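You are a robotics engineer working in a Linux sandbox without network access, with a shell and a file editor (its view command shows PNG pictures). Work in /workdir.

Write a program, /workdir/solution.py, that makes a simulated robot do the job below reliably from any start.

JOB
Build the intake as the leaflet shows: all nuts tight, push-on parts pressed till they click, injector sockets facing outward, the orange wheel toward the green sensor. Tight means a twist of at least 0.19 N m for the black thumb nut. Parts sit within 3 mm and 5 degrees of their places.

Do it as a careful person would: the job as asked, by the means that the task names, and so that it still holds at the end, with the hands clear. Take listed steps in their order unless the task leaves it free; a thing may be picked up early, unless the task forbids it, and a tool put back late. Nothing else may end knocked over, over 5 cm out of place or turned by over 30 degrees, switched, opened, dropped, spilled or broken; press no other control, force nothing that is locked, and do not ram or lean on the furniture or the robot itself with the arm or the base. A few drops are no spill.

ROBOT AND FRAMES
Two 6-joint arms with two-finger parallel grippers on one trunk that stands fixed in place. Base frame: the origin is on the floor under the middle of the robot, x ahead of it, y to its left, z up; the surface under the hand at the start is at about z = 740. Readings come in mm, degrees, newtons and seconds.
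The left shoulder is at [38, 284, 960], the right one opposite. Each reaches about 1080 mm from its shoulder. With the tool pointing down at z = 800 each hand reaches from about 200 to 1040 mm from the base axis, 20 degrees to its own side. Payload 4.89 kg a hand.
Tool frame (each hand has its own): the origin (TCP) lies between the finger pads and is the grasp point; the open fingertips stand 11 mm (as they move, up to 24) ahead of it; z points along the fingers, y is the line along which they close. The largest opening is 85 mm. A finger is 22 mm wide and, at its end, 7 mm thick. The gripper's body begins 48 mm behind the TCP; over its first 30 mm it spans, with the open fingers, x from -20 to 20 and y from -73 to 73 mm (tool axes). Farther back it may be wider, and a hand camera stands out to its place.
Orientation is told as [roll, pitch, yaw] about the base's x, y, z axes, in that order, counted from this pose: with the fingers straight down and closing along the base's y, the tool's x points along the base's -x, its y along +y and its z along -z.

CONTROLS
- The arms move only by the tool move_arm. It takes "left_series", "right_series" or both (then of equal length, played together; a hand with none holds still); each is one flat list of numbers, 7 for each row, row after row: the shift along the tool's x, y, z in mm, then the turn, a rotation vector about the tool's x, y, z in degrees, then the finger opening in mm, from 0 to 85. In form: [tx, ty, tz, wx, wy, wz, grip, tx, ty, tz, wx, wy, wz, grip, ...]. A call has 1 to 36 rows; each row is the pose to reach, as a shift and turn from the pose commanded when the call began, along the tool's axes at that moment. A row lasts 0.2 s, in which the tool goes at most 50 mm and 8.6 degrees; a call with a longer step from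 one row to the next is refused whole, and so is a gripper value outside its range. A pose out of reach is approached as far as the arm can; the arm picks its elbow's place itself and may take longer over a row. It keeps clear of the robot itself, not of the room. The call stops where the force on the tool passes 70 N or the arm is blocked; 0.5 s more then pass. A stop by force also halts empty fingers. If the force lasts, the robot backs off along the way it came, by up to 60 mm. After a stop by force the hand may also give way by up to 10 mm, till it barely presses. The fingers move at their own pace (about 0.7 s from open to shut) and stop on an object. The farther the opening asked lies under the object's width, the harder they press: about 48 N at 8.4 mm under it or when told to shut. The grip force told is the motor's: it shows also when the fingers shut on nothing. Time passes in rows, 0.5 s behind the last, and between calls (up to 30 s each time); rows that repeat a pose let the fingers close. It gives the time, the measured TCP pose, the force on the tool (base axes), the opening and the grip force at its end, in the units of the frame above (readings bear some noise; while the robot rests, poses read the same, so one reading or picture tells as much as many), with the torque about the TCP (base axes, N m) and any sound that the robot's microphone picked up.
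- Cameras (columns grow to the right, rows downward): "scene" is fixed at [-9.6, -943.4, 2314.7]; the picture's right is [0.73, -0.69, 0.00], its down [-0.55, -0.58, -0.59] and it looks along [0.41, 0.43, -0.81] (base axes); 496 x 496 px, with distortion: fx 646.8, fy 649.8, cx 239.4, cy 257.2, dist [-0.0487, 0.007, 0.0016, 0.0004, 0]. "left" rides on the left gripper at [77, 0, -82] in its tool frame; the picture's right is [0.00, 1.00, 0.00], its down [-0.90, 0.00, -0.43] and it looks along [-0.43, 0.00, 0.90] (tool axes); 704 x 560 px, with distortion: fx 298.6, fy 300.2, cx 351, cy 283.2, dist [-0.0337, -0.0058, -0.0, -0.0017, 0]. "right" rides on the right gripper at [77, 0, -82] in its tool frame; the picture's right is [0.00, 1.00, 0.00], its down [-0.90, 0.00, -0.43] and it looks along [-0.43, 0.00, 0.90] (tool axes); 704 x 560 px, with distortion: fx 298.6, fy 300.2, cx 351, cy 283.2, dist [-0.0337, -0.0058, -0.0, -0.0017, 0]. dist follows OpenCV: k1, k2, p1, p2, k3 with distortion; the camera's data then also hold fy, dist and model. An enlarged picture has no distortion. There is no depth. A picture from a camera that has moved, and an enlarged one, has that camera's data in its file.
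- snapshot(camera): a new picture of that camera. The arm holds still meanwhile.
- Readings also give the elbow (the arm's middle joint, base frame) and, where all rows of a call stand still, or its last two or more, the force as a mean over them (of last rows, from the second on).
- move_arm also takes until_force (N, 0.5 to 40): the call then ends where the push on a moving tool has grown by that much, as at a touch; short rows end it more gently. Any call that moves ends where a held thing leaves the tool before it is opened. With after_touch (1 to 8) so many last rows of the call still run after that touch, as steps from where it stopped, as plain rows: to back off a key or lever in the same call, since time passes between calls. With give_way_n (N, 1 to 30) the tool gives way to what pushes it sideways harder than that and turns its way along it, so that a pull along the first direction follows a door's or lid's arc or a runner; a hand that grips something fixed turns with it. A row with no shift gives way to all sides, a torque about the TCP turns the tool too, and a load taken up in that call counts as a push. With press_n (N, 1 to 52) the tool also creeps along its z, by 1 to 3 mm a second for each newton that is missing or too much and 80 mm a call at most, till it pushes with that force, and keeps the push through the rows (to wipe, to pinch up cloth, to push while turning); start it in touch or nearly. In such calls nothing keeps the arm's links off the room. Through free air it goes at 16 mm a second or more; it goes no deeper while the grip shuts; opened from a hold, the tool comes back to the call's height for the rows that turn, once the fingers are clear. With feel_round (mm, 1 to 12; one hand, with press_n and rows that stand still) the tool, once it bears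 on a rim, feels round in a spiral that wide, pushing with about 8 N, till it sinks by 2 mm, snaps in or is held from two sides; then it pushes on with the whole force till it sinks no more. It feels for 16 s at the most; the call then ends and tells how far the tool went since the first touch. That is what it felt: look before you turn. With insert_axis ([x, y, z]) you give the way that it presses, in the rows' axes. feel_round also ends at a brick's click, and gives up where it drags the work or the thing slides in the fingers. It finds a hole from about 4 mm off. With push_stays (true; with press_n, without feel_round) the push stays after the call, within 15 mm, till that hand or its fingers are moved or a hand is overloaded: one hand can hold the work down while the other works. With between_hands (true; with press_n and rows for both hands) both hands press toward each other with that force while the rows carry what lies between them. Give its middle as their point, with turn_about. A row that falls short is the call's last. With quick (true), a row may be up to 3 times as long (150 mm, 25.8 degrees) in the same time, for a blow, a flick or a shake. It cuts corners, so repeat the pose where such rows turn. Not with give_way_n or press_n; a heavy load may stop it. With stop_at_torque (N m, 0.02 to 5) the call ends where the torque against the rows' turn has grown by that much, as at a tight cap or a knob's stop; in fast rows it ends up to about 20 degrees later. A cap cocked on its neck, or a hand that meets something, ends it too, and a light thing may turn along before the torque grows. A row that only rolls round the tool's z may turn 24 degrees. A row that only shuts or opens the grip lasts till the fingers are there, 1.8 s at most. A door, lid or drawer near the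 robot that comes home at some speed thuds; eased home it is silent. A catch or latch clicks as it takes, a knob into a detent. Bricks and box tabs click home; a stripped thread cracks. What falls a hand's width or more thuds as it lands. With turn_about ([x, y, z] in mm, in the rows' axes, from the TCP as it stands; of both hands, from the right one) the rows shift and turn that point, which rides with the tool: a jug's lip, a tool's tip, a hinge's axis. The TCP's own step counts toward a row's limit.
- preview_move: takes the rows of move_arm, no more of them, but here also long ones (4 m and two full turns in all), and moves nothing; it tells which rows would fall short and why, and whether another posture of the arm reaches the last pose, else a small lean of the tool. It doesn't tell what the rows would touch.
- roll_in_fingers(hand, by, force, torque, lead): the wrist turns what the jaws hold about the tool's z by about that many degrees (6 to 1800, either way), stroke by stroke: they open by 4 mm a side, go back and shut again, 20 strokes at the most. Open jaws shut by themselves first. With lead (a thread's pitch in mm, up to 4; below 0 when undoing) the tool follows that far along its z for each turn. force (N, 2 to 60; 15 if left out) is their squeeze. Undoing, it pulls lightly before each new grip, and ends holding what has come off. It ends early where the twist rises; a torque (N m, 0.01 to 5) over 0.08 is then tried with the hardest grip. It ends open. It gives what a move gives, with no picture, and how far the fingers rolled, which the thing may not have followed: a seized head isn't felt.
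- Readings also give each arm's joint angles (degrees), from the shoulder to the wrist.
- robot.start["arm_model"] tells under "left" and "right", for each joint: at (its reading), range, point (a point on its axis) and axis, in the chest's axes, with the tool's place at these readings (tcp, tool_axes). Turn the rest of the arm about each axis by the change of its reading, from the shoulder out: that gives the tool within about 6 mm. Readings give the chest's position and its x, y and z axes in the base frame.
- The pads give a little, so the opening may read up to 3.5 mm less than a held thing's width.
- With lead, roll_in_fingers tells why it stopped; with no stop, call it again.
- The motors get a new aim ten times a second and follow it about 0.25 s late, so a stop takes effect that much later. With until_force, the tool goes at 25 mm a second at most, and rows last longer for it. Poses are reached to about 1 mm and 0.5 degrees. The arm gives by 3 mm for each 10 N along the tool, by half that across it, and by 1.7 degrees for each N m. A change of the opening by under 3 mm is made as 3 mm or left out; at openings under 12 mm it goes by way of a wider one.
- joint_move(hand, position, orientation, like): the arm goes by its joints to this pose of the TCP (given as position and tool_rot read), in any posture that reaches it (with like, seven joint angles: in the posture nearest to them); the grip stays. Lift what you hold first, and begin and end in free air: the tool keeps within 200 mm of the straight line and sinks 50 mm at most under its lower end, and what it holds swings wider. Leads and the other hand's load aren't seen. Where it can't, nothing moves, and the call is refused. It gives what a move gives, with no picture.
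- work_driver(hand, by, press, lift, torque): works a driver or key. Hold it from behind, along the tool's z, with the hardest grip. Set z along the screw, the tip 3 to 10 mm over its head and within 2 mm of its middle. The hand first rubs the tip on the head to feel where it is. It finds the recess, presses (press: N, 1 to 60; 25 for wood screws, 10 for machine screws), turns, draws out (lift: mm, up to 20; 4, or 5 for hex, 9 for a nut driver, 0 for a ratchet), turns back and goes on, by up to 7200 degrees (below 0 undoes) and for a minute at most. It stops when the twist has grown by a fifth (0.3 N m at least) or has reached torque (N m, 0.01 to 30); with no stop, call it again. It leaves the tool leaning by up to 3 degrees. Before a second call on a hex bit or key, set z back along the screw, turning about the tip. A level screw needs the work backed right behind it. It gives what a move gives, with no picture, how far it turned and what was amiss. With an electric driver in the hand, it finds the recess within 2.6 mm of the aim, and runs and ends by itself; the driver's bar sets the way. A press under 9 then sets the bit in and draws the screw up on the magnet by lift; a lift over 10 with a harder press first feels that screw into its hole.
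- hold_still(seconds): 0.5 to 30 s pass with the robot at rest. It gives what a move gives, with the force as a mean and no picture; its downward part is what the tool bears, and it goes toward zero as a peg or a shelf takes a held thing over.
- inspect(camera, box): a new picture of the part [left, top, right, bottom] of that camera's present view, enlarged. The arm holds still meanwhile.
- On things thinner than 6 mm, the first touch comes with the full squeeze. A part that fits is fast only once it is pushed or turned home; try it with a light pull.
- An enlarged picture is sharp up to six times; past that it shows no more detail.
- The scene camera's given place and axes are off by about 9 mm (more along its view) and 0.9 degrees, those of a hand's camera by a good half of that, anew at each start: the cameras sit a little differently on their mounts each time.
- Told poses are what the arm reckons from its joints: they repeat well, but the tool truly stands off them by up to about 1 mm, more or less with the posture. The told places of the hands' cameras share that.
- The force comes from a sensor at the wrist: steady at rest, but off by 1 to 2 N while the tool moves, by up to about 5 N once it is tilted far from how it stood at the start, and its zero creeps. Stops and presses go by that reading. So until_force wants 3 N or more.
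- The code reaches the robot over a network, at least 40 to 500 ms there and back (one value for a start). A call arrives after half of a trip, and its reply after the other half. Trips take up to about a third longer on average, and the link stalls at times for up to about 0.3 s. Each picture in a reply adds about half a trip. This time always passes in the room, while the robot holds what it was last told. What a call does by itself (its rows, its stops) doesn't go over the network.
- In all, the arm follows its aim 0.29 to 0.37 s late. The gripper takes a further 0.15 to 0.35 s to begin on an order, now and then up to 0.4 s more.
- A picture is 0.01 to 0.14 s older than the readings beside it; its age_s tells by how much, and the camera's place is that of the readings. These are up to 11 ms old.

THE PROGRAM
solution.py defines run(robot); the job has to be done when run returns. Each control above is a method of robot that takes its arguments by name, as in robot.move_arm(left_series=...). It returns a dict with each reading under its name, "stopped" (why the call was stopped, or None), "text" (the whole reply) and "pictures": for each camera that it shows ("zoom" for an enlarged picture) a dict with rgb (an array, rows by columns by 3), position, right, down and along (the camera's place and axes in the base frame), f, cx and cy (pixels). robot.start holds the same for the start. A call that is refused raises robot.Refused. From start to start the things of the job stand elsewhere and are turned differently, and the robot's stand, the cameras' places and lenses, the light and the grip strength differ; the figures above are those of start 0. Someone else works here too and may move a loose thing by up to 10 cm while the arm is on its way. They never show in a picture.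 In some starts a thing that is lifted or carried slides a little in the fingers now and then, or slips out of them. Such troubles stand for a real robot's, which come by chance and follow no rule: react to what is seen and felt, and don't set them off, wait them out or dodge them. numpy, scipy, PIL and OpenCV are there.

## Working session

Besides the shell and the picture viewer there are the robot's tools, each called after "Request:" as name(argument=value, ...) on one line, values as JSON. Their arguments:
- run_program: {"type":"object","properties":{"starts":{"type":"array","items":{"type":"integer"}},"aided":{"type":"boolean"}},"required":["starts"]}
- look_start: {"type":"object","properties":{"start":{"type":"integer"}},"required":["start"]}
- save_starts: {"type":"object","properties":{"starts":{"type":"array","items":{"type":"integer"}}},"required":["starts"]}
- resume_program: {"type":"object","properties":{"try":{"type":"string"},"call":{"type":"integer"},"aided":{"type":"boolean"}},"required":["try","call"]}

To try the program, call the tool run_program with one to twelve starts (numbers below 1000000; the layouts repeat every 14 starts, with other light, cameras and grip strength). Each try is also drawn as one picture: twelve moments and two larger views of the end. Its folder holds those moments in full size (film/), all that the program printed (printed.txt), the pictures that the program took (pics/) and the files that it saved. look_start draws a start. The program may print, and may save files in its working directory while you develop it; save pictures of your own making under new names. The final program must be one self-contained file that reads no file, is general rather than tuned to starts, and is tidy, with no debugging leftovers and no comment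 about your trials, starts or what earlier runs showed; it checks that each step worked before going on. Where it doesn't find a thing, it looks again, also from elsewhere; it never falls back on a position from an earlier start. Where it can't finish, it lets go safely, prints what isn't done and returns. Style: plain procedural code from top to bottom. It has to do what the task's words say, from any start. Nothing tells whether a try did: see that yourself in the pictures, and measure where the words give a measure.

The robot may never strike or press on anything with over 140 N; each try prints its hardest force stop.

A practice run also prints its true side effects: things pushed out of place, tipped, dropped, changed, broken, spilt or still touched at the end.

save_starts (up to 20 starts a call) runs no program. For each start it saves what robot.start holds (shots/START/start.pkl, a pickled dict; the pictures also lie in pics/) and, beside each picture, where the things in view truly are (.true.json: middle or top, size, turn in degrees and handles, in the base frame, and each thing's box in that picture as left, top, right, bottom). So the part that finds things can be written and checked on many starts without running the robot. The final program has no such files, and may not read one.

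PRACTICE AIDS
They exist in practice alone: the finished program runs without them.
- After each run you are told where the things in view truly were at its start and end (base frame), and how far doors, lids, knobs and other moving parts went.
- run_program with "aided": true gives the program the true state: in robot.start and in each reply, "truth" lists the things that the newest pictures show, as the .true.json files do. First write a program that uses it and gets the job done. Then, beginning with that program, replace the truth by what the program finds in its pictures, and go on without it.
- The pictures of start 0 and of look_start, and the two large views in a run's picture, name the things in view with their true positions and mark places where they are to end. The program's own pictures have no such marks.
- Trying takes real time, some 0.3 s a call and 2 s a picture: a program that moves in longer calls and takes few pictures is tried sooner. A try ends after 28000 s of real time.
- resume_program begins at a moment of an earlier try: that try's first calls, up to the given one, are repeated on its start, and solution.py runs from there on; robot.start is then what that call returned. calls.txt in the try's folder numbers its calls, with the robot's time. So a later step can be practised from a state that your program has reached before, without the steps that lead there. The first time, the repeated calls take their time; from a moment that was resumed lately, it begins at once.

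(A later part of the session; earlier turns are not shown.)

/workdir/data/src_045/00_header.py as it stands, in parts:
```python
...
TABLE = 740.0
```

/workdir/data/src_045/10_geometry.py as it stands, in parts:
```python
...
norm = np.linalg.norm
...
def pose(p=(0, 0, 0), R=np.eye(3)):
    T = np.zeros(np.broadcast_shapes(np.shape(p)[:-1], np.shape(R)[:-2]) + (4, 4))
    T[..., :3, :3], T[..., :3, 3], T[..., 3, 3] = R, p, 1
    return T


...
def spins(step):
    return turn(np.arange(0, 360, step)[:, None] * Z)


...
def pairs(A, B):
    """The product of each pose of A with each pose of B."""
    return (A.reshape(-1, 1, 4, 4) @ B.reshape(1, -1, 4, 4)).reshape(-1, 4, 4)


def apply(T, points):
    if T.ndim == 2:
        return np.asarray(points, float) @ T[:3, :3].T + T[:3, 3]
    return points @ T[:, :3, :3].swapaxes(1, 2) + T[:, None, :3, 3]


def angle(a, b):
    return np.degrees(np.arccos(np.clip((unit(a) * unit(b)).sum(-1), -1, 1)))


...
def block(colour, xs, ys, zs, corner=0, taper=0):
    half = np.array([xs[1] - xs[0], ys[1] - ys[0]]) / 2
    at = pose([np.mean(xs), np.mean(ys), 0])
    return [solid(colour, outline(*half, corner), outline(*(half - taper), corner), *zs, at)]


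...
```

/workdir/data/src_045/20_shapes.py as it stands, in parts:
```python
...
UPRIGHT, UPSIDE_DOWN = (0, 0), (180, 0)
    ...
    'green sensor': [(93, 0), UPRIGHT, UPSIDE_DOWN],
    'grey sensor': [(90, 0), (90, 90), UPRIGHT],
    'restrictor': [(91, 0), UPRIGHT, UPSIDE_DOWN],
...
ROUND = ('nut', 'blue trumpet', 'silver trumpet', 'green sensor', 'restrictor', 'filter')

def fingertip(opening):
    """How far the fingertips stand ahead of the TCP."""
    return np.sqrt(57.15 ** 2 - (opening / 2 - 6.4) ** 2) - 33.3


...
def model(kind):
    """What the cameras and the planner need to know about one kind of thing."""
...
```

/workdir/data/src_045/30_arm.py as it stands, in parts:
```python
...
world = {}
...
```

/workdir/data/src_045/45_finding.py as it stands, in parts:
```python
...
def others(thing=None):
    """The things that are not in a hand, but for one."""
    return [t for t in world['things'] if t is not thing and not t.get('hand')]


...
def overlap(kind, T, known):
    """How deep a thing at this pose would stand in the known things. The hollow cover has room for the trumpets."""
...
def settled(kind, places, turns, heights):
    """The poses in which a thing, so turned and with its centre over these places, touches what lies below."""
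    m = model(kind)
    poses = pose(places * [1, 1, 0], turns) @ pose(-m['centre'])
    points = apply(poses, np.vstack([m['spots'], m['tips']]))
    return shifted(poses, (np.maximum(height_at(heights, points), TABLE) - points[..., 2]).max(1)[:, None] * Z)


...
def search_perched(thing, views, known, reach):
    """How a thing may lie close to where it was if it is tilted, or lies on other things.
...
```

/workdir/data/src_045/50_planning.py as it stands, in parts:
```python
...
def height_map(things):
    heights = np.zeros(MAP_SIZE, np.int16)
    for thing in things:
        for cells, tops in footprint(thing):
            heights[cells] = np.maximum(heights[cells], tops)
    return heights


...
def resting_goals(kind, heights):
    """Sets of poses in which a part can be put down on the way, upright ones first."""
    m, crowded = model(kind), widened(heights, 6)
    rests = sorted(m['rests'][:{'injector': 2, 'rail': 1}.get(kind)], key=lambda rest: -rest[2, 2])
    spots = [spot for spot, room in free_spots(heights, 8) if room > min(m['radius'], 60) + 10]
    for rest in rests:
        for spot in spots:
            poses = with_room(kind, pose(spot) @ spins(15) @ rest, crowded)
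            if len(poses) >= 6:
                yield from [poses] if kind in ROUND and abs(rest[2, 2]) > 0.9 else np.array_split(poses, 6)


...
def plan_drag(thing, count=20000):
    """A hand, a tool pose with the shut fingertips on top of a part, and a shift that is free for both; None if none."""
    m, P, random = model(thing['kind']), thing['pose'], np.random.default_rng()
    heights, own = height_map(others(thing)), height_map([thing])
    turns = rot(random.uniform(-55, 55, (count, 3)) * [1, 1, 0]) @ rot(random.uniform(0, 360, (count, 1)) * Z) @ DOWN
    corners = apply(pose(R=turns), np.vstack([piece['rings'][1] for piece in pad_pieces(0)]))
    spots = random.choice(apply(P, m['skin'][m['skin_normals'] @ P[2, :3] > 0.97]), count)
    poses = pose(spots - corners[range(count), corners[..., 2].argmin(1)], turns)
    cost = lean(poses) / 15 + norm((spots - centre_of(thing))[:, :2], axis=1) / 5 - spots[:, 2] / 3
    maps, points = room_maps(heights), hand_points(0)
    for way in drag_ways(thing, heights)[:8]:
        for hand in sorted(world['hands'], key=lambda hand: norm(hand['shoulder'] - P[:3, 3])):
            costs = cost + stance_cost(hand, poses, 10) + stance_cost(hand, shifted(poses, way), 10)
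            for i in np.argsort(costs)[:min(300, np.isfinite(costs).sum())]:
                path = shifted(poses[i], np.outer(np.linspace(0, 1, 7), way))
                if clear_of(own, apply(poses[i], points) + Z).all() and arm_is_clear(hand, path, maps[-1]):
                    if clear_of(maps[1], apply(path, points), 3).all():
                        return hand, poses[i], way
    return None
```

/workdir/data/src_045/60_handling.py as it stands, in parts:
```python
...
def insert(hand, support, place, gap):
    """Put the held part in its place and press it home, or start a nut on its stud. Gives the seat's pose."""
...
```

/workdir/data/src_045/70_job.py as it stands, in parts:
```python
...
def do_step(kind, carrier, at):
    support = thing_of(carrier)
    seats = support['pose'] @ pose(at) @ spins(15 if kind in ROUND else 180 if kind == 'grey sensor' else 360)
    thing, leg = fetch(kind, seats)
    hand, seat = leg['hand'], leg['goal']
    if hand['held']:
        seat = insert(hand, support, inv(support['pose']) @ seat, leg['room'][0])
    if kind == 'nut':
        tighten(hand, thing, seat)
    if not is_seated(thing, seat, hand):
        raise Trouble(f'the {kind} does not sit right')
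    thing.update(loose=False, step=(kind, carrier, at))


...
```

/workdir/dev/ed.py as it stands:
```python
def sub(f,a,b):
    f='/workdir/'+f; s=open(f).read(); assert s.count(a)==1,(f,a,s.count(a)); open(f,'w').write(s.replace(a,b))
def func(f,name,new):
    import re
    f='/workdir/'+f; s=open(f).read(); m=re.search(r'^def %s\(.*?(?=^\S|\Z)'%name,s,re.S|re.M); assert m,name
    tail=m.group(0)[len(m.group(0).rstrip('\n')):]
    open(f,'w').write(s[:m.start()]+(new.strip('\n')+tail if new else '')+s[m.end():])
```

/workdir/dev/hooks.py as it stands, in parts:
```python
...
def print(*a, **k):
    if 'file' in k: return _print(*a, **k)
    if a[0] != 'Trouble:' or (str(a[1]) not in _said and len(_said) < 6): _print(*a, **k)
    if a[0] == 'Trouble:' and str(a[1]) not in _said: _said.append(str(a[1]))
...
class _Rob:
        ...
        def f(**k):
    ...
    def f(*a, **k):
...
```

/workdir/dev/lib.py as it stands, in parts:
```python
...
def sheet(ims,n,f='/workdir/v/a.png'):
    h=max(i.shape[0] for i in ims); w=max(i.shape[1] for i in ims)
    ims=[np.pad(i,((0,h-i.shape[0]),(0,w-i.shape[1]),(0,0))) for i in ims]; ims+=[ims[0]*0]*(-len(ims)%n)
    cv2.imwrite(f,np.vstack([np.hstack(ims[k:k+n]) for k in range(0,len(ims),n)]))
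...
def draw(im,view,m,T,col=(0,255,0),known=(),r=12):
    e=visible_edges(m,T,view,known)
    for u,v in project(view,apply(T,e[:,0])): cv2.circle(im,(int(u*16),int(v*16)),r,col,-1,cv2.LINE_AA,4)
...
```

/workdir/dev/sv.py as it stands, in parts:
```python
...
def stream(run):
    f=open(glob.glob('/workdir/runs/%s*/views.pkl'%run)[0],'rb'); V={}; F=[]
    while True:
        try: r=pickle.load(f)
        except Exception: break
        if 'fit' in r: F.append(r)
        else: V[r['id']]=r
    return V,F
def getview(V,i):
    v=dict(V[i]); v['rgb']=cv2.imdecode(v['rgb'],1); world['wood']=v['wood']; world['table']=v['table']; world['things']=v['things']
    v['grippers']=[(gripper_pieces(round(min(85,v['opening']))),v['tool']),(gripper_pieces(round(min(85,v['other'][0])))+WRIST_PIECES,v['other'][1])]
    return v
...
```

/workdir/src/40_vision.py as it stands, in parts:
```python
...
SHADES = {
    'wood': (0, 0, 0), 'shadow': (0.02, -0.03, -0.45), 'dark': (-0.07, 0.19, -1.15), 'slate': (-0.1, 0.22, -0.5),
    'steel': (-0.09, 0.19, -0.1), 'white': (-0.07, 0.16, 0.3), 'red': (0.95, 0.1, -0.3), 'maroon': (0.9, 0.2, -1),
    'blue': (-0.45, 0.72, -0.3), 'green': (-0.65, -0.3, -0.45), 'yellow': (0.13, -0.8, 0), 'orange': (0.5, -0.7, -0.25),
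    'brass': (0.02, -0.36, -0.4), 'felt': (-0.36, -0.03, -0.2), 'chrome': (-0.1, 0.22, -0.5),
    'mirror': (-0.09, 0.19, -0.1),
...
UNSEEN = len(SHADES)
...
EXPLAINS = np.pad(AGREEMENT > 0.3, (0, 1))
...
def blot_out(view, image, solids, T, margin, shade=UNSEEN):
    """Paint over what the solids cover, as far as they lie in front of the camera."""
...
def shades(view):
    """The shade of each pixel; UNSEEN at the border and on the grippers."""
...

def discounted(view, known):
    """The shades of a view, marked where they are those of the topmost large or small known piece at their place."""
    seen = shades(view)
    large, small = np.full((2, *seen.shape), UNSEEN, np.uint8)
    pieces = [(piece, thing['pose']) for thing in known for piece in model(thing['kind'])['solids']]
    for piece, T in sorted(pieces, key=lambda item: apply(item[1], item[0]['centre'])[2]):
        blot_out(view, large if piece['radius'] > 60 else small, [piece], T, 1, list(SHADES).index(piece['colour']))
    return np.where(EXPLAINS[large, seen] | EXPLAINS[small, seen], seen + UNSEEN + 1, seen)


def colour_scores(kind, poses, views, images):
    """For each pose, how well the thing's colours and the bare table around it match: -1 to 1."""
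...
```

```bash
cd /workdir && cat dev/sv.py; awk '$1>=1573 && $1<=1728' runs/045_start70/log.txt | grep -v "STEP\|no restrictor" | cut -c1-230 | head -60
```

```text
# usage: sv.py run id... : show views with the fits / known things drawn
exec(open('/workdir/dev/lib.py').read())
def stream(run):
    f=open(glob.glob('/workdir/runs/%s*/views.pkl'%run)[0],'rb'); V={}; F=[]
    while True:
        try: r=pickle.load(f)
        except Exception: break
        if 'fit' in r: F.append(r)
        else: V[r['id']]=r
    return V,F
def getview(V,i):
    v=dict(V[i]); v['rgb']=cv2.imdecode(v['rgb'],1); world['wood']=v['wood']; world['table']=v['table']; world['things']=v['things']
    v['grippers']=[(gripper_pieces(round(min(85,v['opening']))),v['tool']),(gripper_pieces(round(min(85,v['other'][0])))+WRIST_PIECES,v['other'][1])]
    return v
if __name__=='__main__':
    V,F=stream(sys.argv[1]); ims=[]
    for a in sys.argv[2:]:
        i=int(a.rstrip('rk')); v=getview(V,i); im=bright(v['rgb'],.7)
        if a[-1]=='k': im=overlay(v,[t for t in v['things'] if not t.get('hand')])
        elif a[-1]!='r':
            for f in F:
                if i in f['ids'] and f['fit']!='pads': last=f; draw(im,v,model(f['fit']),f['T'],r=9)
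        cv2.putText(im,a,(5,20),0,.7,(255,0,255),2); s=min(1,560/im.shape[1]) if len(sys.argv)>4 else 1
        ims.append(cv2.resize(im,None,fx=s,fy=s,interpolation=cv2.INTER_AREA))
    sheet(ims,min(3,len(ims)) if len(ims)!=4 else 2)
1573 4554.4  DROP restrictor [-30.4 -34.5 144.2]
1574 4556.8  TROUBLE the restrictor slipped out
1574 4556.8  lose restrictor[ 777. -205.  914.]
1575 4559.0  look_for restrictor
1575 4559.0   look_round restrictor[ 777. -205.  914.] 130
1580 4569.3    search restrictor [1578, 1580] 5 0.51(0.15)@1190,-675,765/90 0.49(0.12)@1197,-672,764/91 0.46(0.17)@1161,254,771/180 0.45(0.10)@1194,-687,764/92 0.42(0.09)@1207,-652,764/93
1580 4569.3    search restrictor [1578, 1580] 0 
1580 4569.3    search_perched restrictor[ 777. -205.  914.] (dict,dict) n21 130
1580 4569.3     search restrictor [1578, 1580] 13 0.75(0.34)@709,-93,869/174 0.51(0.19)@734,-41,871/81 0.41(0.17)@735,-84,872/90 0.38(0.18)@723,-48,873/82 0.37(0.19)@728,-85,872/86
1580 4569.3    check_doubtful restrictor n5
1580 4569.3     examine restrictor[709. -93. 869.]
1583 4578.8      search restrictor [1583, 1582] 0 
1583 4578.8      search restrictor [1582] 0 
1583 4578.8      search_perched restrictor[709. -93. 869.] (dict,dict) n21 25
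1583 4578.8       search restrictor [1583, 1582] 13 0.50(0.32)@781,-110,888/156 0.47(0.31)@715,-43,831/158 0.33(0.23)@767,-79,877/19 0.26(0.18)@714,-39,808/161 0.22(0.16)@710,-44,788/16
1586 4591.3      search restrictor [1582, 1586, 1585] 0 
1586 4591.3      search restrictor [1585] 0 
1586 4591.3      search_perched restrictor[709. -93. 869.] n4 n21 25
1586 4591.3       search restrictor [1582, 1586, 1585] 13 0.12(0.23)@711,-36,769/134 0.03(0.21)@718,-35,773/87 -0.01(0.13)@709,-34,770/38 -0.01(0.26)@788,-77,871/160 -0.03(0.12)@711,-33,787/50
1586 4591.3      -> False
1586 4591.3     examine restrictor[734. -41. 871.]
1589 4606.4      search restrictor [1589, 1588] 0 
1589 4606.4      search restrictor [1588] 0 
1589 4606.4      search_perched restrictor[734. -41. 871.] (dict,dict) n21 25
1589 4606.4       search restrictor [1589, 1588] 13 0.29(0.21)@756,-24,804/164 0.24(0.18)@754,-16,794/169 0.23(0.25)@734,-36,867/82 0.21(0.14)@740,-26,844/6 0.21(0.20)@787,-38,863/50
1592 4617.6      search restrictor [1588, 1592, 1591] 0 
1592 4617.6      search restrictor [1591] 0 
1592 4617.6      search_perched restrictor[734. -41. 871.] n4 n21 25
1592 4617.6       search restrictor [1588, 1592, 1591] 13 0.11(0.11)@740,-28,803/90 0.10(0.13)@753,-28,788/70 0.10(0.20)@800,-16,788/173 0.08(0.09)@725,-19,761/120 0.07(0.22)@786,-31,772/63
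1592 4617.6      -> False
1592 4617.6     examine restrictor[735. -84. 872.]
1595 4631.5      search restrictor [1595, 1594] 0 
1595 4631.5      search restrictor [1594] 0 
1595 4631.5      search_perched restrictor[735. -84. 872.] (dict,dict) n21 25
1595 4631.5       search restrictor [1595, 1594] 13 0.42(0.32)@788,-74,890/167 0.26(0.31)@796,-71,857/163 0.25(0.20)@742,-48,863/160 0.18(0.14)@731,-35,837/35 0.15(0.14)@743,-23,830/98
1598 4642.7      search restrictor [1594, 1598, 1597] 0 
1598 4642.7      search restrictor [1597] 0 
1598 4642.7      search_perched restrictor[735. -84. 872.] n4 n21 25
1598 4642.7       search restrictor [1594, 1598, 1597] 13 0.61(0.56)@821,-64,808/111 0.16(0.26)@791,-129,894/70 0.07(0.29)@796,-46,798/122 -0.03(0.15)@733,-45,789/119 -0.04(0.21)@802,-104,862/130
1598 4642.7      -> False
1617 4688.1   search restrictor [1613, 1615, 1617] 5 0.56(0.15)@1201,-716,765/90 0.48(0.12)@1198,131,765/90 0.43(0.10)@1201,-527,764/91 0.42(0.08)@1206,-541,764/92 0.42(0.07)@1207,-555,764/92
1628 4716.0   search restrictor [1623, 1626, 1628] 5 0.57(0.09)@1197,273,765/90 0.51(0.06)@1200,-708,764/91 0.48(0.06)@1200,306,764/91 0.47(0.09)@1200,395,764/91 0.46(0.06)@1202,-682,764/91
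1640 4745.1   search restrictor [1635, 1638, 1640] 5 0.52(0.07)@1202,346,764/91 0.51(0.09)@1204,-465,764/91 0.49(0.09)@1201,383,764/91 0.46(0.10)@1201,319,764/91 0.44(0.07)@1202,334,764/91
1652 4772.7   search restrictor [1647, 1650, 1652] 5 0.51(0.09)@883,-818,764/91 0.46(0.13)@1199,437,764/91 0.44(0.08)@854,-825,764/91 0.43(0.07)@904,-818,764/91 0.38(0.06)@1192,453,764/91
1652 4772.7  look_for restrictor
1652 4772.7   look_round restrictor[ 777. -205.  914.] 210
1657 4784.3    search restrictor [1655, 1657] 5 0.49(0.10)@1186,-719,766/88 0.49(0.13)@1195,-669,764/91 0.47(0.09)@1189,-672,765/89 0.44(0.13)@1185,-734,765/89 0.43(0.10)@1182,-713,764/90
1657 4784.3    search restrictor [1655, 1657] 0 
1657 4784.3    search_perched restrictor[ 777. -205.  914.] (dict,dict) n21 210
1657 4784.3     search restrictor [1655, 1657] 13 0.60(0.60)@795,-52,909/67 0.51(0.30)@712,-99,889/93 0.48(0.22)@739,-71,875/77 0.43(0.23)@741,-69,875/77 0.39(0.26)@777,-78,901/43
1657 4784.3    check_doubtful restrictor n10
1657 4784.3     examine restrictor[795. -52. 909.]
1660 4794.0      search restrictor [1660, 1659] 0 
1660 4794.0      search restrictor [1659] 0 
1660 4794.0      search_perched restrictor[795. -52. 909.] (dict,dict) n21 25
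1660 4794.0       search restrictor [1660, 1659] 13 0.38(0.26)@803,-64,901/1 0.32(0.26)@789,-82,897/157 0.25(0.24)@805,-60,871/174 0.18(0.25)@809,-29,851/77 0.16(0.16)@775,-47,846/50
1663 4805.0      search restrictor [1659, 1663, 1662] 0 
1663 4805.0      search restrictor [1662] 0 
1663 4805.0      search_perched restrictor[795. -52. 909.] n4 n21 25
1663 4805.0       search restrictor [1659, 1663, 1662] 13 0.32(0.42)@790,-54,784/155 0.14(0.29)@806,-77,837/160 0.07(0.27)@790,-65,818/158 -0.04(0.19)@792,-78,850/32 -0.04(0.20)@794,-70,853/45
```

```bash
cd /workdir && awk '$1>=1479 && $1<=1654' runs/045_start75/log.txt | grep -v "STEP\|no throttle" | cut -c1-230 | head -50; echo; awk '$1>=1142 && $1<=1235' runs/045_start75/log.txt | cut -c1-230 | head -90
```

```text
1479 4274.7  DROP throttle [  2.    4.4 186.6]
1480 4277.0  REPLY move_arm {'heard': 'thud'}
1480 4277.0  TROUBLE the throttle slipped out
1480 4277.0  lose throttle[759. 129. 946.]
1481 4279.1  look_for throttle
1481 4279.1   look_round throttle[759. 129. 946.] 130
1487 4292.9    search throttle [1484, 1487] 5 0.52(0.12)@824,100,758/180 0.45(0.31)@649,304,758/180 0.43(0.21)@635,277,763/90 0.36(0.25)@677,317,763/90 0.21(0.26)@652,309,763/90
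1487 4292.9    search throttle [1484, 1487] 15 0.51(0.13)@825,100,758/180 0.51(0.12)@824,100,758/180 0.38(0.09)@821,119,758/180 0.36(0.16)@808,107,763/90 0.35(0.15)@807,107,763/90
1487 4292.9    search_perched throttle[759. 129. 946.] (dict,dict) n21 130
1487 4292.9     search throttle [1484, 1487] 13 0.84(0.61)@754,13,876/74 0.84(0.47)@760,87,931/173 0.53(0.39)@759,87,918/102 0.49(0.37)@738,44,897/120 0.46(0.39)@748,33,895/102
1487 4292.9    check_doubtful throttle n10
1487 4292.9     examine throttle[754.  13. 876.]
1491 4313.4      search throttle [1491, 1490] 0 
1491 4313.4      search throttle [1490] 15 0.55(0.18)@825,53,758/180 0.53(0.15)@825,66,758/180 0.53(0.17)@825,59,758/180 0.31(0.22)@800,44,768/89 0.30(0.17)@805,36,763/90
1491 4313.4      search_perched throttle[754.  13. 876.] (dict,dict) n21 25
1491 4313.4       search throttle [1491, 1490] 13 0.51(0.32)@709,-21,852/166 0.49(0.31)@698,-18,847/157 0.48(0.33)@705,-17,858/131 0.36(0.32)@704,-11,865/158 0.24(0.24)@771,-7,858/94
1494 4324.8      search throttle [1490, 1494, 1493] 0 
1494 4324.8      search throttle [1493] 2 0.34(0.11)@710,-68,758/180 0.06(0.12)@636,-11,763/90
1494 4324.8      search_perched throttle[754.  13. 876.] n4 n21 25
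1494 4324.8       search throttle [1490, 1494, 1493] 13 0.48(0.34)@757,42,918/98 0.47(0.33)@776,36,904/138 0.37(0.30)@774,35,915/177 0.36(0.28)@795,47,895/157 0.28(0.29)@807,56,895/154
1494 4324.8      -> False
1494 4324.8     examine throttle[760.  87. 931.]
1497 4339.2      search throttle [1497, 1496] 0 
1497 4339.2      search throttle [1496] 12 0.55(0.19)@826,80,758/180 0.45(0.10)@821,60,758/180 0.37(0.29)@808,111,763/88 0.37(0.12)@819,94,758/180 0.30(0.21)@803,151,763/91
1497 4339.2      search_perched throttle[760.  87. 931.] (dict,dict) n21 25
1497 4339.2       search throttle [1497, 1496] 13 0.62(0.43)@717,50,881/98 0.56(0.42)@759,129,943/98 0.53(0.40)@762,124,926/98 0.52(0.37)@790,121,914/98 0.50(0.38)@716,34,876/97
1500 4351.3      search throttle [1496, 1500, 1499] 0 
1500 4351.3      search throttle [1499] 1 0.33(0.30)@640,94,758/180
1500 4351.3      search_perched throttle[760.  87. 931.] n4 n21 25
1500 4351.3       search throttle [1496, 1500, 1499] 13 0.45(0.30)@810,106,943/151 0.35(0.28)@796,112,936/165 0.31(0.26)@807,116,934/157 0.31(0.28)@810,105,941/149 0.30(0.25)@802,106,933/153
1500 4351.3      -> False
1500 4351.3     examine throttle[825. 100. 758.]
1503 4364.4      search throttle [1503] 15 0.37(0.10)@831,106,758/180 0.36(0.08)@824,97,758/180 0.32(0.11)@820,90,758/180 0.27(0.13)@800,117,763/90 0.24(0.10)@817,85,758/180
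1503 4364.4      search throttle [1502] 16 0.59(0.18)@834,86,758/180 0.58(0.18)@831,98,758/180 0.57(0.18)@831,75,758/180 0.55(0.16)@832,82,758/180 0.46(0.18)@824,37,763/90
1507 4378.4      search throttle [1503, 1507] 14 0.31(0.08)@827,103,758/180 0.29(0.14)@802,86,763/90 0.28(0.14)@811,83,768/90 0.27(0.13)@802,116,763/90 0.26(0.13)@811,102,768/90
1507 4378.4      search throttle [1506] 16 0.60(0.19)@836,73,768/89 0.56(0.17)@845,98,768/90 0.56(0.17)@832,90,768/90 0.56(0.17)@835,80,768/90 0.55(0.17)@844,95,768/91
1507 4378.4      search_perched throttle[825. 100. 758.] (dict,dict) n21 25
1507 4378.4       search throttle [1503, 1507] 13 0.79(0.76)@801,88,848/85 0.75(0.57)@801,96,859/82 0.65(0.58)@780,165,786/128 0.52(0.35)@792,155,764/83 0.39(0.37)@830,150,781/85
1512 4401.3      search throttle [1506, 1512, 1511] 13 0.47(0.09)@819,85,758/180 0.45(0.19)@800,100,763/91 0.43(0.16)@803,87,763/90 0.42(0.22)@803,73,763/90 0.40(0.22)@801,74,768/91
1512 4401.3      search throttle [1511] 14 0.72(0.48)@817,67,763/93 0.63(0.23)@828,56,758/180 0.61(0.23)@828,65,758/180 0.60(0.37)@819,51,763/92 0.51(0.13)@821,47,758/180
1512 4401.3      search_perched throttle[801.  88. 848.] (dict,dict,dict) n21 25
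1512 4401.3       search throttle [1506, 1512, 1511] 13 1.02(0.57)@758,120,938/111 0.90(0.60)@764,85,903/129 0.72(0.39)@747,134,934/99 0.48(0.32)@754,130,931/97 0.48(0.41)@761,112,937/137
1515 4416.3      search throttle [1511, 1515, 1514] 0 
1515 4416.3      search throttle [1514] 0 
1515 4416.3      search_perched throttle[758. 120. 938.] (dict,dict,dict) n21 25
1515 4416.3       search throttle [1511, 1515, 1514] 13 0.61(0.43)@762,123,954/137 0.54(0.39)@777,74,944/137 0.43(0.32)@744,121,943/98 0.35(0.39)@766,119,950/139 0.35(0.27)@731,169,911/151
1518 4427.5      search throttle [1514, 1518, 1517] 0 
1518 4427.5      search throttle [1517] 12 0.57(0.29)@822,80,768/91 0.56(0.29)@822,80,768/91 0.52(0.24)@821,88,758/180 0.50(0.21)@822,89,758/180 0.45(0.22)@826,73,768/90
1518 4427.5      search_perched throttle[758. 120. 938.] n5 n21 25
1518 4427.5       search throttle [1514, 1518, 1517] 13 0.35(0.38)@814,145,945/55 0.33(0.31)@801,150,942/135 0.26(0.25)@726,138,906/131 0.26(0.37)@763,119,950/133 0.26(0.27)@741,132,879/156

1142 3277.8  DROP grey sensor [ -6.6  13.2 138.9]
1143 3280.1  TROUBLE the grey sensor slipped out
1143 3280.1  lose grey sensor[752. 145. 891.]
1143 3280.1  === STEP 14 grey sensor cpu 729
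1143 3280.1  look_for grey sensor
1143 3280.1   look_round grey sensor[752. 145. 891.] 130
1148 3288.7    search grey sensor [1146, 1148] 5 0.51(0.22)@451,120,754/91 0.51(0.22)@450,105,753/0 0.45(0.18)@452,137,754/90 0.43(0.17)@453,94,754/89 0.43(0.16)@451,109,754/90
1148 3288.7    search grey sensor [1146, 1148] 0 
1148 3288.7    search_perched grey sensor[752. 145. 891.] (dict,dict) n21 130
1148 3288.7     search grey sensor [1146, 1148] 13 1.15(0.65)@736,180,857/136 0.83(0.42)@738,184,859/136 0.76(0.37)@740,182,862/115 0.56(0.35)@746,127,854/123 0.52(0.36)@754,137,894/16
1148 3288.7    check_doubtful grey sensor n5
1148 3288.7     examine grey sensor[736. 180. 857.]
1151 3299.6      search grey sensor [1151, 1150] 0 
1151 3299.6      search grey sensor [1150] 0 
1151 3299.6      search_perched grey sensor[736. 180. 857.] (dict,dict) n21 25
1151 3299.6       search grey sensor [1151, 1150] 13 1.26(0.89)@736,181,858/135 0.93(0.47)@734,176,870/106 0.92(0.47)@735,176,868/113 0.78(0.43)@740,180,867/99 0.65(0.34)@743,180,858/91
1154 3311.0      search grey sensor [1150, 1154, 1153] 0 
1154 3311.0      search grey sensor [1153] 0 
1154 3311.0      search_perched grey sensor[736. 181. 858.] n4 n21 25
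1154 3311.0       search grey sensor [1150, 1154, 1153] 13 1.15(0.74)@736,181,859/135 0.71(0.44)@738,181,856/168 0.59(0.31)@742,179,853/108 0.56(0.41)@742,177,851/47 0.50(0.34)@738,186,852/130
1154 3311.0      fit grey sensor v [1151, 1150, 1154, 1153] q0.71 [-0.   0.1 -0.2] [ 0.3  0.  -0.2]
1154 3311.0      fit grey sensor v [1151, 1150, 1154, 1153] q0.71 [-0. -0. -0.] [0. 0. 0.]
1154 3311.0      fit grey sensor v [1151, 1150, 1154, 1153] q0.71 [ 0. -0. -0.] [0. 0. 0.]
1154 3311.0      -> True
1154 3311.0  route_for grey sensor[736. 181. 858.] arr
1154 3311.0  examine grey sensor[736. 181. 858.] None
1157 3332.0   search grey sensor [1157, 1156] 0 
1157 3332.0   search grey sensor [1156] 0 
1157 3332.0   search_perched grey sensor[736. 181. 858.] (dict,dict) n21 25
1157 3332.0    search grey sensor [1157, 1156] 13 1.24(0.89)@736,181,858/135 0.99(0.66)@738,175,864/45 0.89(0.45)@733,177,869/105 0.62(0.33)@727,227,862/89 0.61(0.35)@736,170,856/108
1160 3343.7   search grey sensor [1156, 1160, 1159] 0 
1160 3343.7   search grey sensor [1159] 0 
1160 3343.7   search_perched grey sensor[736. 181. 858.] n4 n21 25
1160 3343.7    search grey sensor [1156, 1160, 1159] 13 1.15(0.75)@736,181,859/135 0.81(0.43)@738,189,856/77 0.66(0.37)@731,175,857/119 0.60(0.35)@734,176,868/72 0.52(0.36)@727,170,865/89
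1160 3343.7   fit grey sensor v [1157, 1156, 1160, 1159] q0.71 [-0.   0.1 -0.4] [ 0.4 -0.  -0.1]
1160 3343.7   fit grey sensor v [1157, 1156, 1160, 1159] q0.72 [ 0.  0. -0.] [0. 0. 0.]
1160 3343.7   fit grey sensor v [1157, 1156, 1160, 1159] q0.71 [ 0.  0. -0.] [0. 0. 0.]
1160 3343.7   -> True
1160 3343.7  route_for grey sensor[736. 181. 858.] arr
1160 3343.7  TROUBLE the grey sensor cannot be taken from where it lies
1160 3343.7  === STEP 14 grey sensor cpu 785
1160 3343.7  route_for grey sensor[736. 181. 858.] arr
1160 3343.7  examine grey sensor[736. 181. 858.] None
1163 3368.9   search grey sensor [1163, 1162] 0 
1163 3368.9   search grey sensor [1162] 0 
1163 3368.9   search_perched grey sensor[736. 181. 858.] (dict,dict) n21 25
1163 3368.9    search grey sensor [1163, 1162] 13 1.27(0.90)@736,181,858/135 0.94(0.49)@735,177,869/113 0.93(0.48)@735,177,867/116 0.71(0.37)@742,178,852/109 0.65(0.35)@743,181,855/92
1166 3380.6   search grey sensor [1162, 1166, 1165] 0 
1166 3380.6   search grey sensor [1165] 0 
1166 3380.6   search_perched grey sensor[736. 181. 858.] n4 n21 25
1166 3380.6    search grey sensor [1162, 1166, 1165] 13 1.17(0.76)@736,181,859/135 0.86(0.52)@737,180,865/9 0.66(0.59)@761,156,833/60 0.60(0.37)@734,176,851/144 0.59(0.38)@737,177,858/19
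1166 3380.6   fit grey sensor v [1163, 1162, 1166, 1165] q0.72 [-0.   0.1 -0.3] [ 0.5  0.2 -0.1]
1166 3380.6   fit grey sensor v [1163, 1162, 1166, 1165] q0.72 [ 0. -0. -0.] [ 0. -0. -0.]
1166 3380.6   fit grey sensor v [1163, 1162, 1166, 1165] q0.72 [-0.  0.  0.] [-0.  0.  0.]
1166 3380.6   -> True
1166 3380.6  route_for grey sensor[736. 181. 858.] arr
1166 3380.6  work_free grey sensor[736. 181. 858.]
1166 3380.6   move_aside grey sensor[736. 181. 858.]
1166 3380.6    come_over grey sensor[736. 181. 858.] leg[left w20 (6, 4, 0) last=None cost1.9]
1169 3405.8     fit grey sensor v [1169] q0.79 [ 0.2 -0.4  0. ] [-0.  -0.   0.1]
1169 3405.8    pick_up grey sensor[736. 181. 858.] leg[left w20 (6, 4, 0) last=None cost1.9]
1169 3405.8     grasp left grey sensor[736. 181. 858.] [737.  178.8 878.5]l0 20
1171 3410.1      grip 0 -> 19.9 force 60.6
1172 3411.6    lay_aside left
1172 3411.6     put_down left [ 735.5 -143.2  761.9]l45 5
1175 3418.2      look_at_held left
1176 3418.2       fit grey sensor v [1176] q0.62 [0.4 0.1 0.5] [-0.1  0.7 -0. ]
1176 3418.2       fit grey sensor v [1176] q0.64 [-0.3  0.   0.8] [-0.1 -1.  -0. ]
1181 3427.7    -> True
1181 3427.7  TROUBLE the grey sensor cannot be taken from where it lies
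1181 3427.7  === STEP 14 grey sensor cpu 819
1181 3427.7  route_for grey sensor[ 728. -139.  753.] arr
1181 3427.7  examine grey sensor[ 728. -139.  753.] None
1186 3444.6   search grey sensor [1186, 1185] 8 0.84(0.36)@730,-140,754/89 0.80(0.37)@735,-147,753/0 0.77(0.30)@733,-142,753/0 0.71(0.34)@732,-141,754/91 0.57(0.14)@729,-137,750/90
1186 3444.6   search grey sensor [1185] 9 0.84(0.39)@730,-140,754/89 0.77(0.33)@733,-142,753/0 0.77(0.41)@739,-141,753/0 0.69(0.34)@732,-141,754/90 0.63(0.34)@725,-141,753/0
1186 3444.6   search_perched grey sensor[ 728. -139.  753.] (dict,dict) n21 25
1186 3444.6    search grey sensor [1186, 1185] 13 1.35(0.70)@729,-140,754/134 1.35(0.70)@729,-139,754/134 1.34(0.70)@729,-139,754/134 1.34(0.70)@729,-139,754/134 1.10(0.58)@734,-143,760/45
1189 3455.8   search grey sensor [1185, 1189, 1188] 9 0.68(0.24)@734,-142,754/90 0.60(0.26)@732,-141,754/91 0.54(0.17)@733,-138,750/90 0.53(0.16)@738,-137,750/90 0.52(0.23)@732,-144,753/0
1189 3455.8   search grey sensor [1188] 7 0.75(0.24)@731,-139,750/90 0.64(0.22)@739,-144,750/90 0.62(0.29)@733,-145,754/90 0.58(0.26)@732,-140,753/0 0.50(0.24)@729,-147,754/91
1189 3455.8   search_perched grey sensor[ 729. -140.  754.] n4 n21 25
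1189 3455.8    search grey sensor [1185, 1189, 1188] 13 1.40(0.66)@729,-140,754/135 1.40(0.66)@729,-140,754/135 1.40(0.65)@729,-139,754/135 1.40(0.65)@729,-140,754/134 0.48(0.36)@725,-141,752/177
1189 3455.8   fit grey sensor v [1186, 1185, 1189, 1188] q0.61 [ 0.1 -0.  -0.3] [-0.1 -0.5 -0.1]
1189 3455.8   fit grey sensor v [1186, 1185, 1189, 1188] q0.61 [ 0.  0. -0.] [ 0. -0. -0.]
1189 3455.8   fit grey sensor v [1186, 1185, 1189, 1188] q0.61 [ 0. -0.  0.] [-0. -0.  0.]
1189 3455.8   -> True
1189 3455.8  route_for grey sensor[ 729. -140.  754.] arr
1189 3455.8  work_free grey sensor[ 729. -140.  754.]
1189 3455.8   examine filter[ 818. -174.  767.]
1192 3484.8    search filter [1192] 1 1.28(0.80)@821,-174,767/0
1192 3484.8    fit filter v [1192] q0.81 [-0.  -0.   0.1] [ 0.   0.  -0.1]
```

```bash
cd /workdir && python dev/sv.py 045_start70 1578r 1580r 1655r 1657r && cp v/a.png v/r70.png && python dev/sv.py 045_start75 1484r 1487r 1186r 1189r && cp v/a.png v/r75.png
```

```text
(no output)
```

View /workdir/v/r70.png

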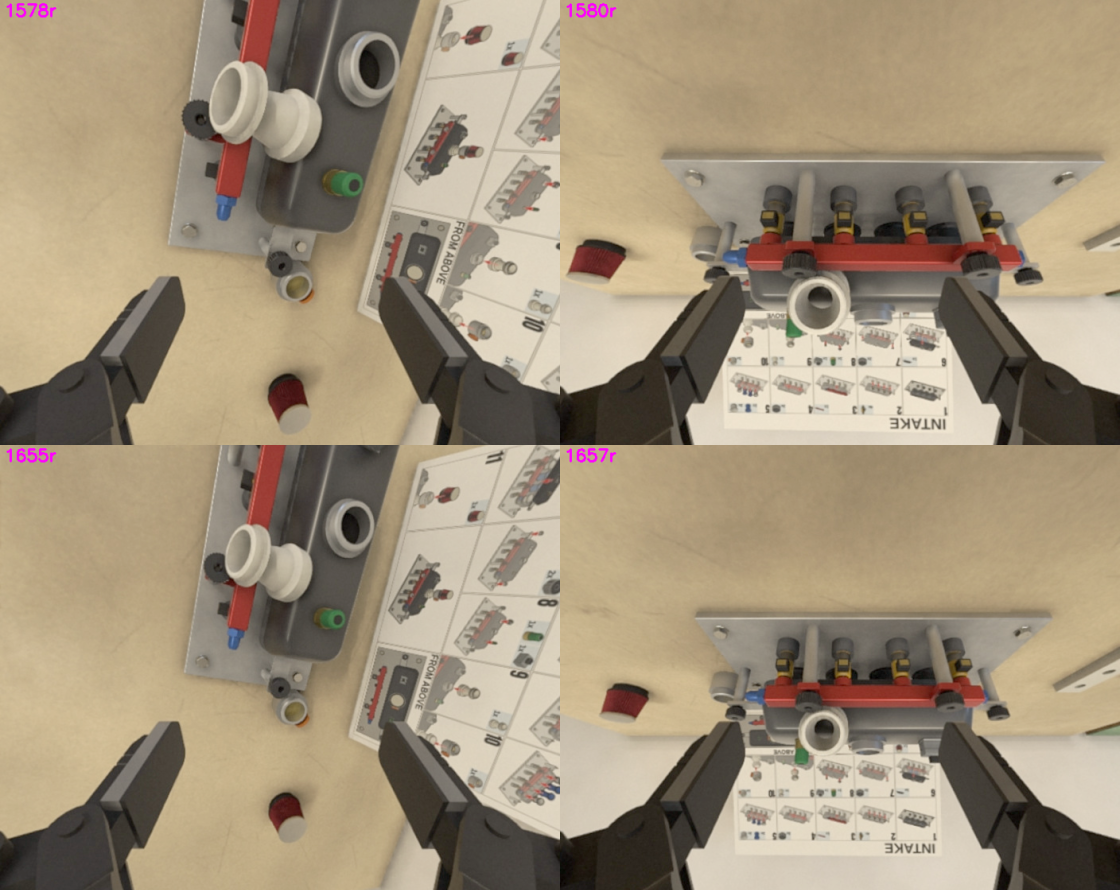

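View /workdir/v/r75.png

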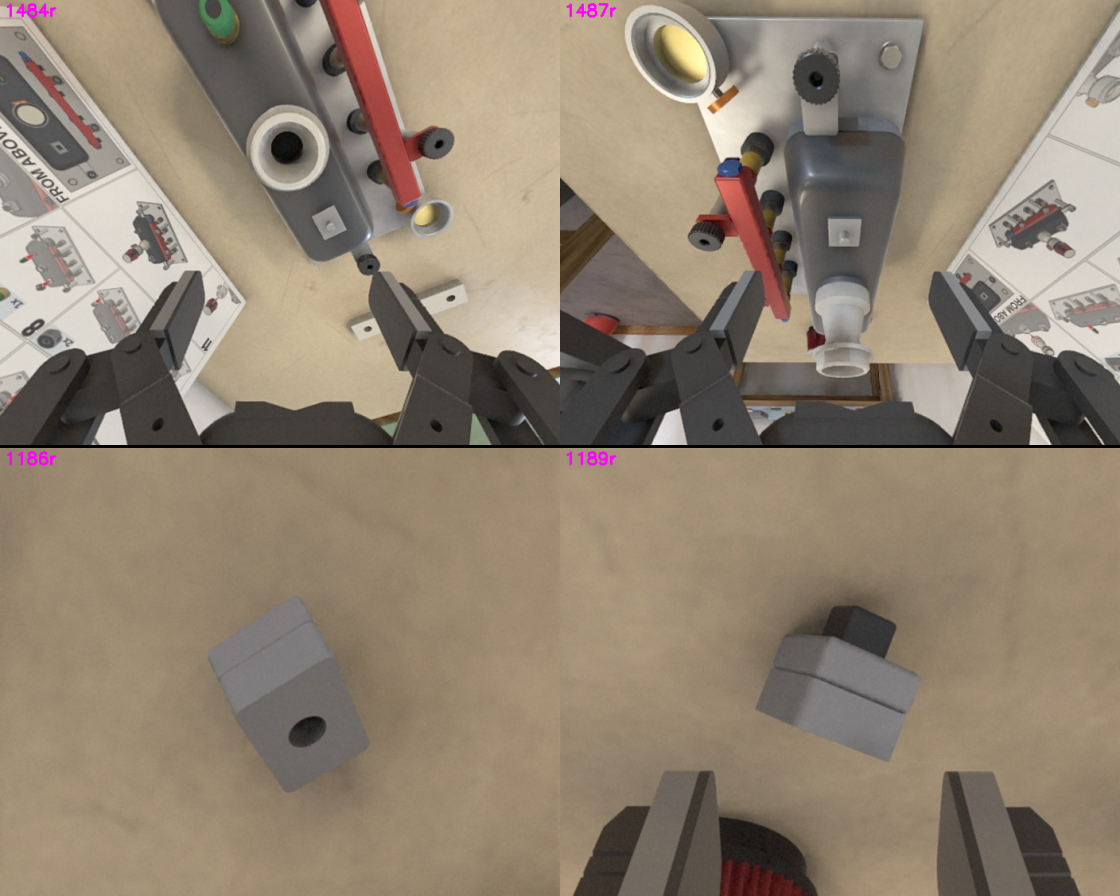

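```bash
cd /workdir && cat > dev/t_p3.py <<'P'
exec(open('/workdir/dev/sv.py').read().split("if __name__")[0])
cases=[('045_start70','restrictor',[1578,1580],(741,-222,848)),('045_start70','restrictor',[1655,1657],(741,-222,848)),('045_start75','throttle',[1484,1487],(655,295,768))]
out={}; ims=[]
for run,kind,ids,c in cases:
    V,F=stream(run); views=[getview(V,i) for i in ids]; known=others(); c=np.array(c,float)
    thing=dict(kind=kind,pose=pose(c-model(kind)['centre']))
    r=search_perched(thing,views,known,15)
    print(kind,ids,' '.join('%.2f(%.2f)d%.0f/%.0f'%(m,q,norm(apply(T,model(kind)['centre'])-c),angle(T[:3,2],Z)) for m,q,T in r[:4]))
    T=r[0][2]; out[run]=T; images=[discounted(v,known) for v in views]
    print(' colour',colour_scores(kind,T[None],views,images),[colour_scores(kind,T[None],[v],[i]) for v,i in zip(views,images)],'settled dz',(settled(kind,apply(T,model(kind)['centre'])[None],T[None,:3,:3],height_map(known))[0]-T)[2,3], 'overlap',overlap(kind,T,known))
    pal=np.array([[200,170,120],[150,120,80],[30,30,30],[100,100,110],[170,170,180],[255,255,255],[220,30,30],[110,20,20],[40,80,220],[30,170,50],[240,220,30],[250,130,20],[170,140,40],[90,160,140],[120,120,160],[190,190,230],[255,0,255]])
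    pal=np.vstack([pal,np.tile([0,70,70],(16,1))]).astype(np.uint8)
    for v,i in zip(views,images):
        im=pal[i].copy(); draw(im,v,model(kind),T,r=9); ims.append(cv2.resize(im,None,fx=.7,fy=.7,interpolation=cv2.INTER_AREA))
pickle.dump(out,open('/workdir/data/st45.pkl','wb')); sheet(ims,3)
P
python dev/t_p3.py
```

```text
restrictor [1578, 1580] 1.01(0.65)d1/64 0.58(0.31)d11/67 0.57(0.31)d19/108 0.55(0.31)d10/116
 colour [0.36] [array([0.65]), array([0.06])] settled dz 3.3031498878746106 overlap 1.4014243327590012
restrictor [1655, 1657] 1.09(0.61)d1/64 0.67(0.34)d10/108 0.67(0.34)d5/115 0.57(0.35)d13/88
 colour [0.48] [array([0.69]), array([0.21])] settled dz 2.7595724397715458 overlap 0.07221774443912565
throttle [1484, 1487] 0.63(0.42)d2/107 0.60(0.41)d3/3 0.56(0.41)d2/2 0.36(0.32)d19/62
 colour [0.29] [array([0.01]), array([0.4])] settled dz 4.0178021561654305 overlap 2.820813893277318
```

View /workdir/v/a.png

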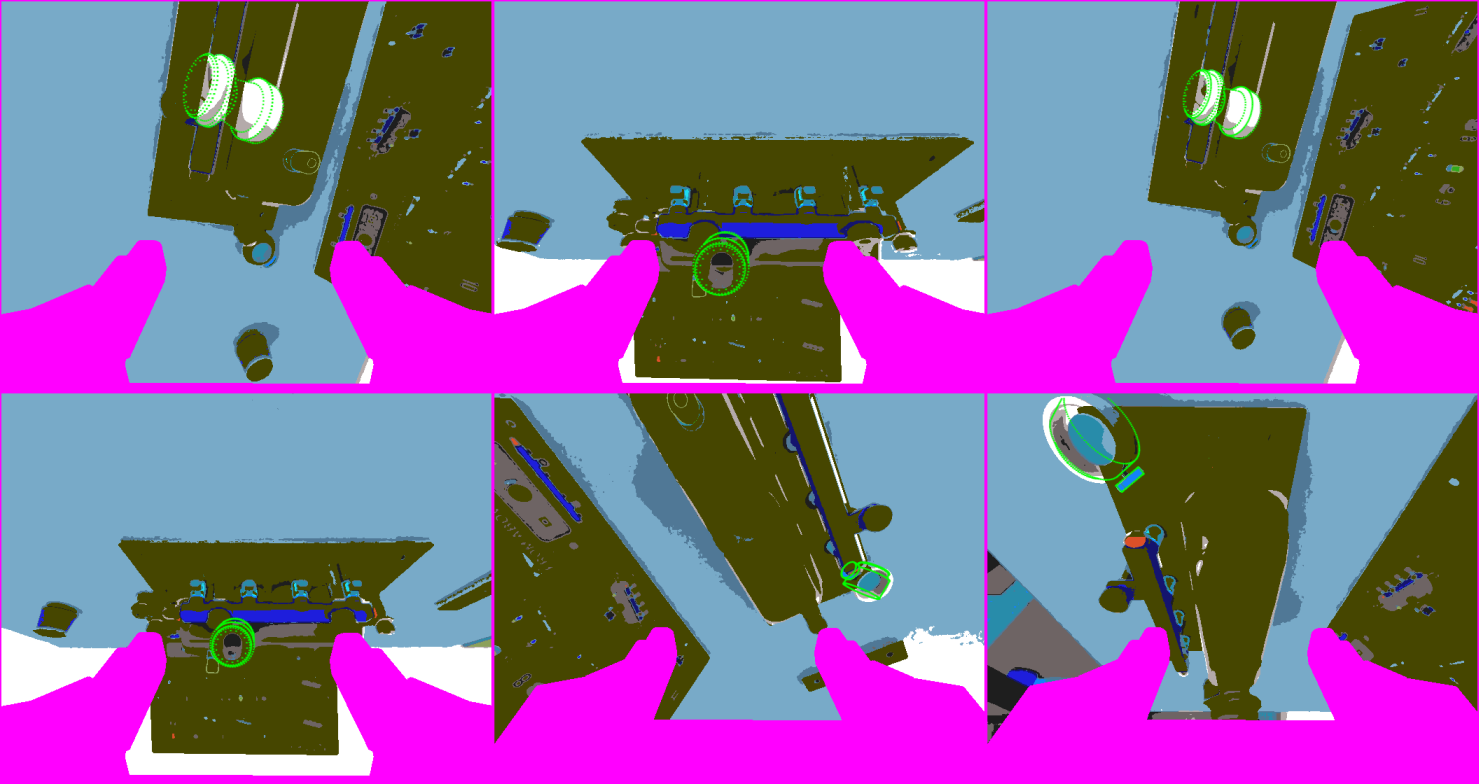

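```bash
cd /workdir && python - <<'P'
import sys; sys.path.insert(0,'dev')
from ed import *
func('src/40_vision.py','discounted','''def discounted(view, known):
    """The shades of a view, marked beyond the table and where the topmost large or small known piece accounts for them."""
    seen = shades(view)
    large, small, table = np.full((3, *seen.shape), UNSEEN, np.uint8)
    blot_out(view, table, block('wood', *world['table'].T, (-1, 0)), pose(TABLE * Z), 0, 0)
    pieces = [(piece, thing['pose']) for thing in known for piece in model(thing['kind'])['solids']]
    for piece, T in sorted(pieces, key=lambda item: apply(item[1], item[0]['centre'])[2]):
        blot_out(view, large if piece['radius'] > 60 else small, [piece], T, 1, list(SHADES).index(piece['colour']))
    beyond = (np.min([large, small, table], axis=0) == UNSEEN) & (seen != UNSEEN)
    return np.where(beyond | EXPLAINS[large, seen] | EXPLAINS[small, seen], seen + UNSEEN + 1, seen)
''')
sub('src/20_shapes.py',"'grey sensor': [(90, 0), (90, 90), UPRIGHT],","'grey sensor': [(90, 0), (90, 90), UPRIGHT, (134, 90)],")
sub('src/20_shapes.py','''def fingertip(opening):''','''def symmetries(kind):
    """The turns about its axis that leave a part as it is."""
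    return spins(15 if kind in ROUND else 180 if kind == 'grey sensor' else 360)


def fingertip(opening):''')
sub('src/70_job.py',"spins(15 if kind in ROUND else 180 if kind == 'grey sensor' else 360)","symmetries(kind)")
sub('src/50_planning.py','''            if len(poses) >= 6:
                yield from [poses] if kind in ROUND and abs(rest[2, 2]) > 0.9 else np.array_split(poses, 6)
''','''            if len(poses) >= 6 and kind in ROUND and abs(rest[2, 2]) > 0.9:
                yield poses
            elif len(poses) >= 6:
                yield from (pairs(some, symmetries(kind)) for some in np.array_split(poses, 6))
''')
sub('src/50_planning.py','''    spots = random.choice(apply(P, m['skin'][m['skin_normals'] @ P[2, :3] > 0.97]), count)
''','''    upward = m['skin_normals'] @ P[2, :3]
    spots = random.choice(apply(P, m['skin'][upward > upward.max() - 0.03]), count)
''')
P
cat > dev/t_p4.py <<'P'
exec(open('/workdir/dev/sv.py').read().split("if __name__")[0])
cases=[('045_start70','restrictor',[1578,1580],(741,-222,848),(777,-205,914),130),('045_start70','restrictor',[1655,1657],(741,-222,848),(777,-205,914),210),('045_start75','throttle',[1484,1487],(655,295,768),(759,129,946),210)]
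S={}
for run,kind,ids,c,at,reach in cases:
    V=S.get(run) or S.setdefault(run,stream(run)[0]); views=[getview(V,i) for i in ids]; known=others(); c=np.array(c,float)
    thing=dict(kind=kind,pose=pose(np.array(at)-model(kind)['centre']))
    for rep in range(3):
        t0=time.process_time(); r=search_perched(thing,views,known,reach)
        print(kind,ids,' '.join('%.2f(%.2f)d%.0f/%.0f'%(m,q,norm(apply(T,model(kind)['centre'])-c),angle(T[:3,2],Z)) for m,q,T in r[:7]),'%.1f'%(time.process_time()-t0),flush=True)
P
python dev/t_p4.py; awk '$1>=1518 && $1<=1654' runs/045_start75/log.txt | grep -A4 "look_round" | cut -c1-230
```

```text
restrictor [1578, 1580] 1.01(0.65)d1/64 0.63(0.31)d10/116 0.62(0.31)d10/116 0.59(0.31)d10/115 0.48(0.34)d128/85 0.36(0.32)d143/166 0.35(0.43)d143/10 5.7
restrictor [1578, 1580] 1.04(0.65)d1/64 0.76(0.39)d4/71 0.65(0.31)d5/108 0.55(0.30)d10/116 0.52(0.28)d24/150 0.44(0.29)d24/110 0.33(0.39)d129/23 5.6
restrictor [1578, 1580] 0.68(0.33)d14/131 0.64(0.30)d7/111 0.60(0.31)d8/107 0.59(0.32)d20/111 0.59(0.30)d6/108 0.47(0.26)d31/40 0.35(0.26)d139/156 5.6
restrictor [1655, 1657] 1.09(0.62)d1/64 1.06(0.62)d1/64 0.77(0.35)d3/106 0.75(0.37)d14/110 0.73(0.37)d7/71 0.53(0.30)d17/103 0.48(0.29)d25/117 7.0
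restrictor [1655, 1657] 1.08(0.62)d1/64 0.75(0.36)d8/111 0.67(0.37)d8/80 0.65(0.35)d10/118 0.58(0.33)d8/100 0.49(0.26)d29/42 0.46(0.31)d124/92 7.5
restrictor [1655, 1657] 1.04(0.61)d1/64 1.02(0.62)d1/64 0.68(0.33)d4/107 0.62(0.38)d99/102 0.59(0.33)d19/104 0.57(0.32)d8/113 0.45(0.28)d23/25 7.0
throttle [1484, 1487] 0.85(0.51)d410/127 0.74(0.41)d400/153 0.59(0.43)d281/101 0.58(0.39)d393/147 0.54(0.33)d283/149 0.53(0.38)d273/162 0.52(0.49)d414/121 5.6
throttle [1484, 1487] 0.95(0.66)d419/47 0.91(0.50)d417/140 0.90(0.74)d437/52 0.75(0.67)d435/52 0.63(0.61)d433/46 0.63(0.39)d388/96 0.53(0.37)d386/129 5.2
throttle [1484, 1487] 0.86(0.58)d410/133 0.62(0.37)d405/125 0.58(0.53)d440/143 0.57(0.35)d388/145 0.50(0.49)d429/133 0.47(0.30)d281/139 0.35(0.41)d421/162 6.1
1571 4563.8   look_round throttle[759. 129. 946.] 210
1575 4577.4    search throttle [1573, 1575] 5 0.51(0.12)@824,118,758/180 0.47(0.21)@642,297,758/180 0.45(0.23)@675,318,763/91 0.43(0.07)@821,150,758/180 0.41(0.08)@821,108,758/180
1575 4577.4    search throttle [1573, 1575] 15 0.49(0.11)@824,118,758/180 0.47(0.21)@642,297,758/180 0.44(0.24)@677,313,763/89 0.43(0.23)@677,313,763/89 0.43(0.07)@821,150,758/180
1575 4577.4    search_perched throttle[759. 129. 946.] (dict,dict) n21 210
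1575 4577.4     search throttle [1573, 1575] 13 0.73(0.50)@936,-13,839/134 0.69(0.44)@926,-13,849/60 0.35(0.26)@754,24,909/106 0.32(0.35)@944,-20,821/132 0.30(0.24)@723,46,913/121
```

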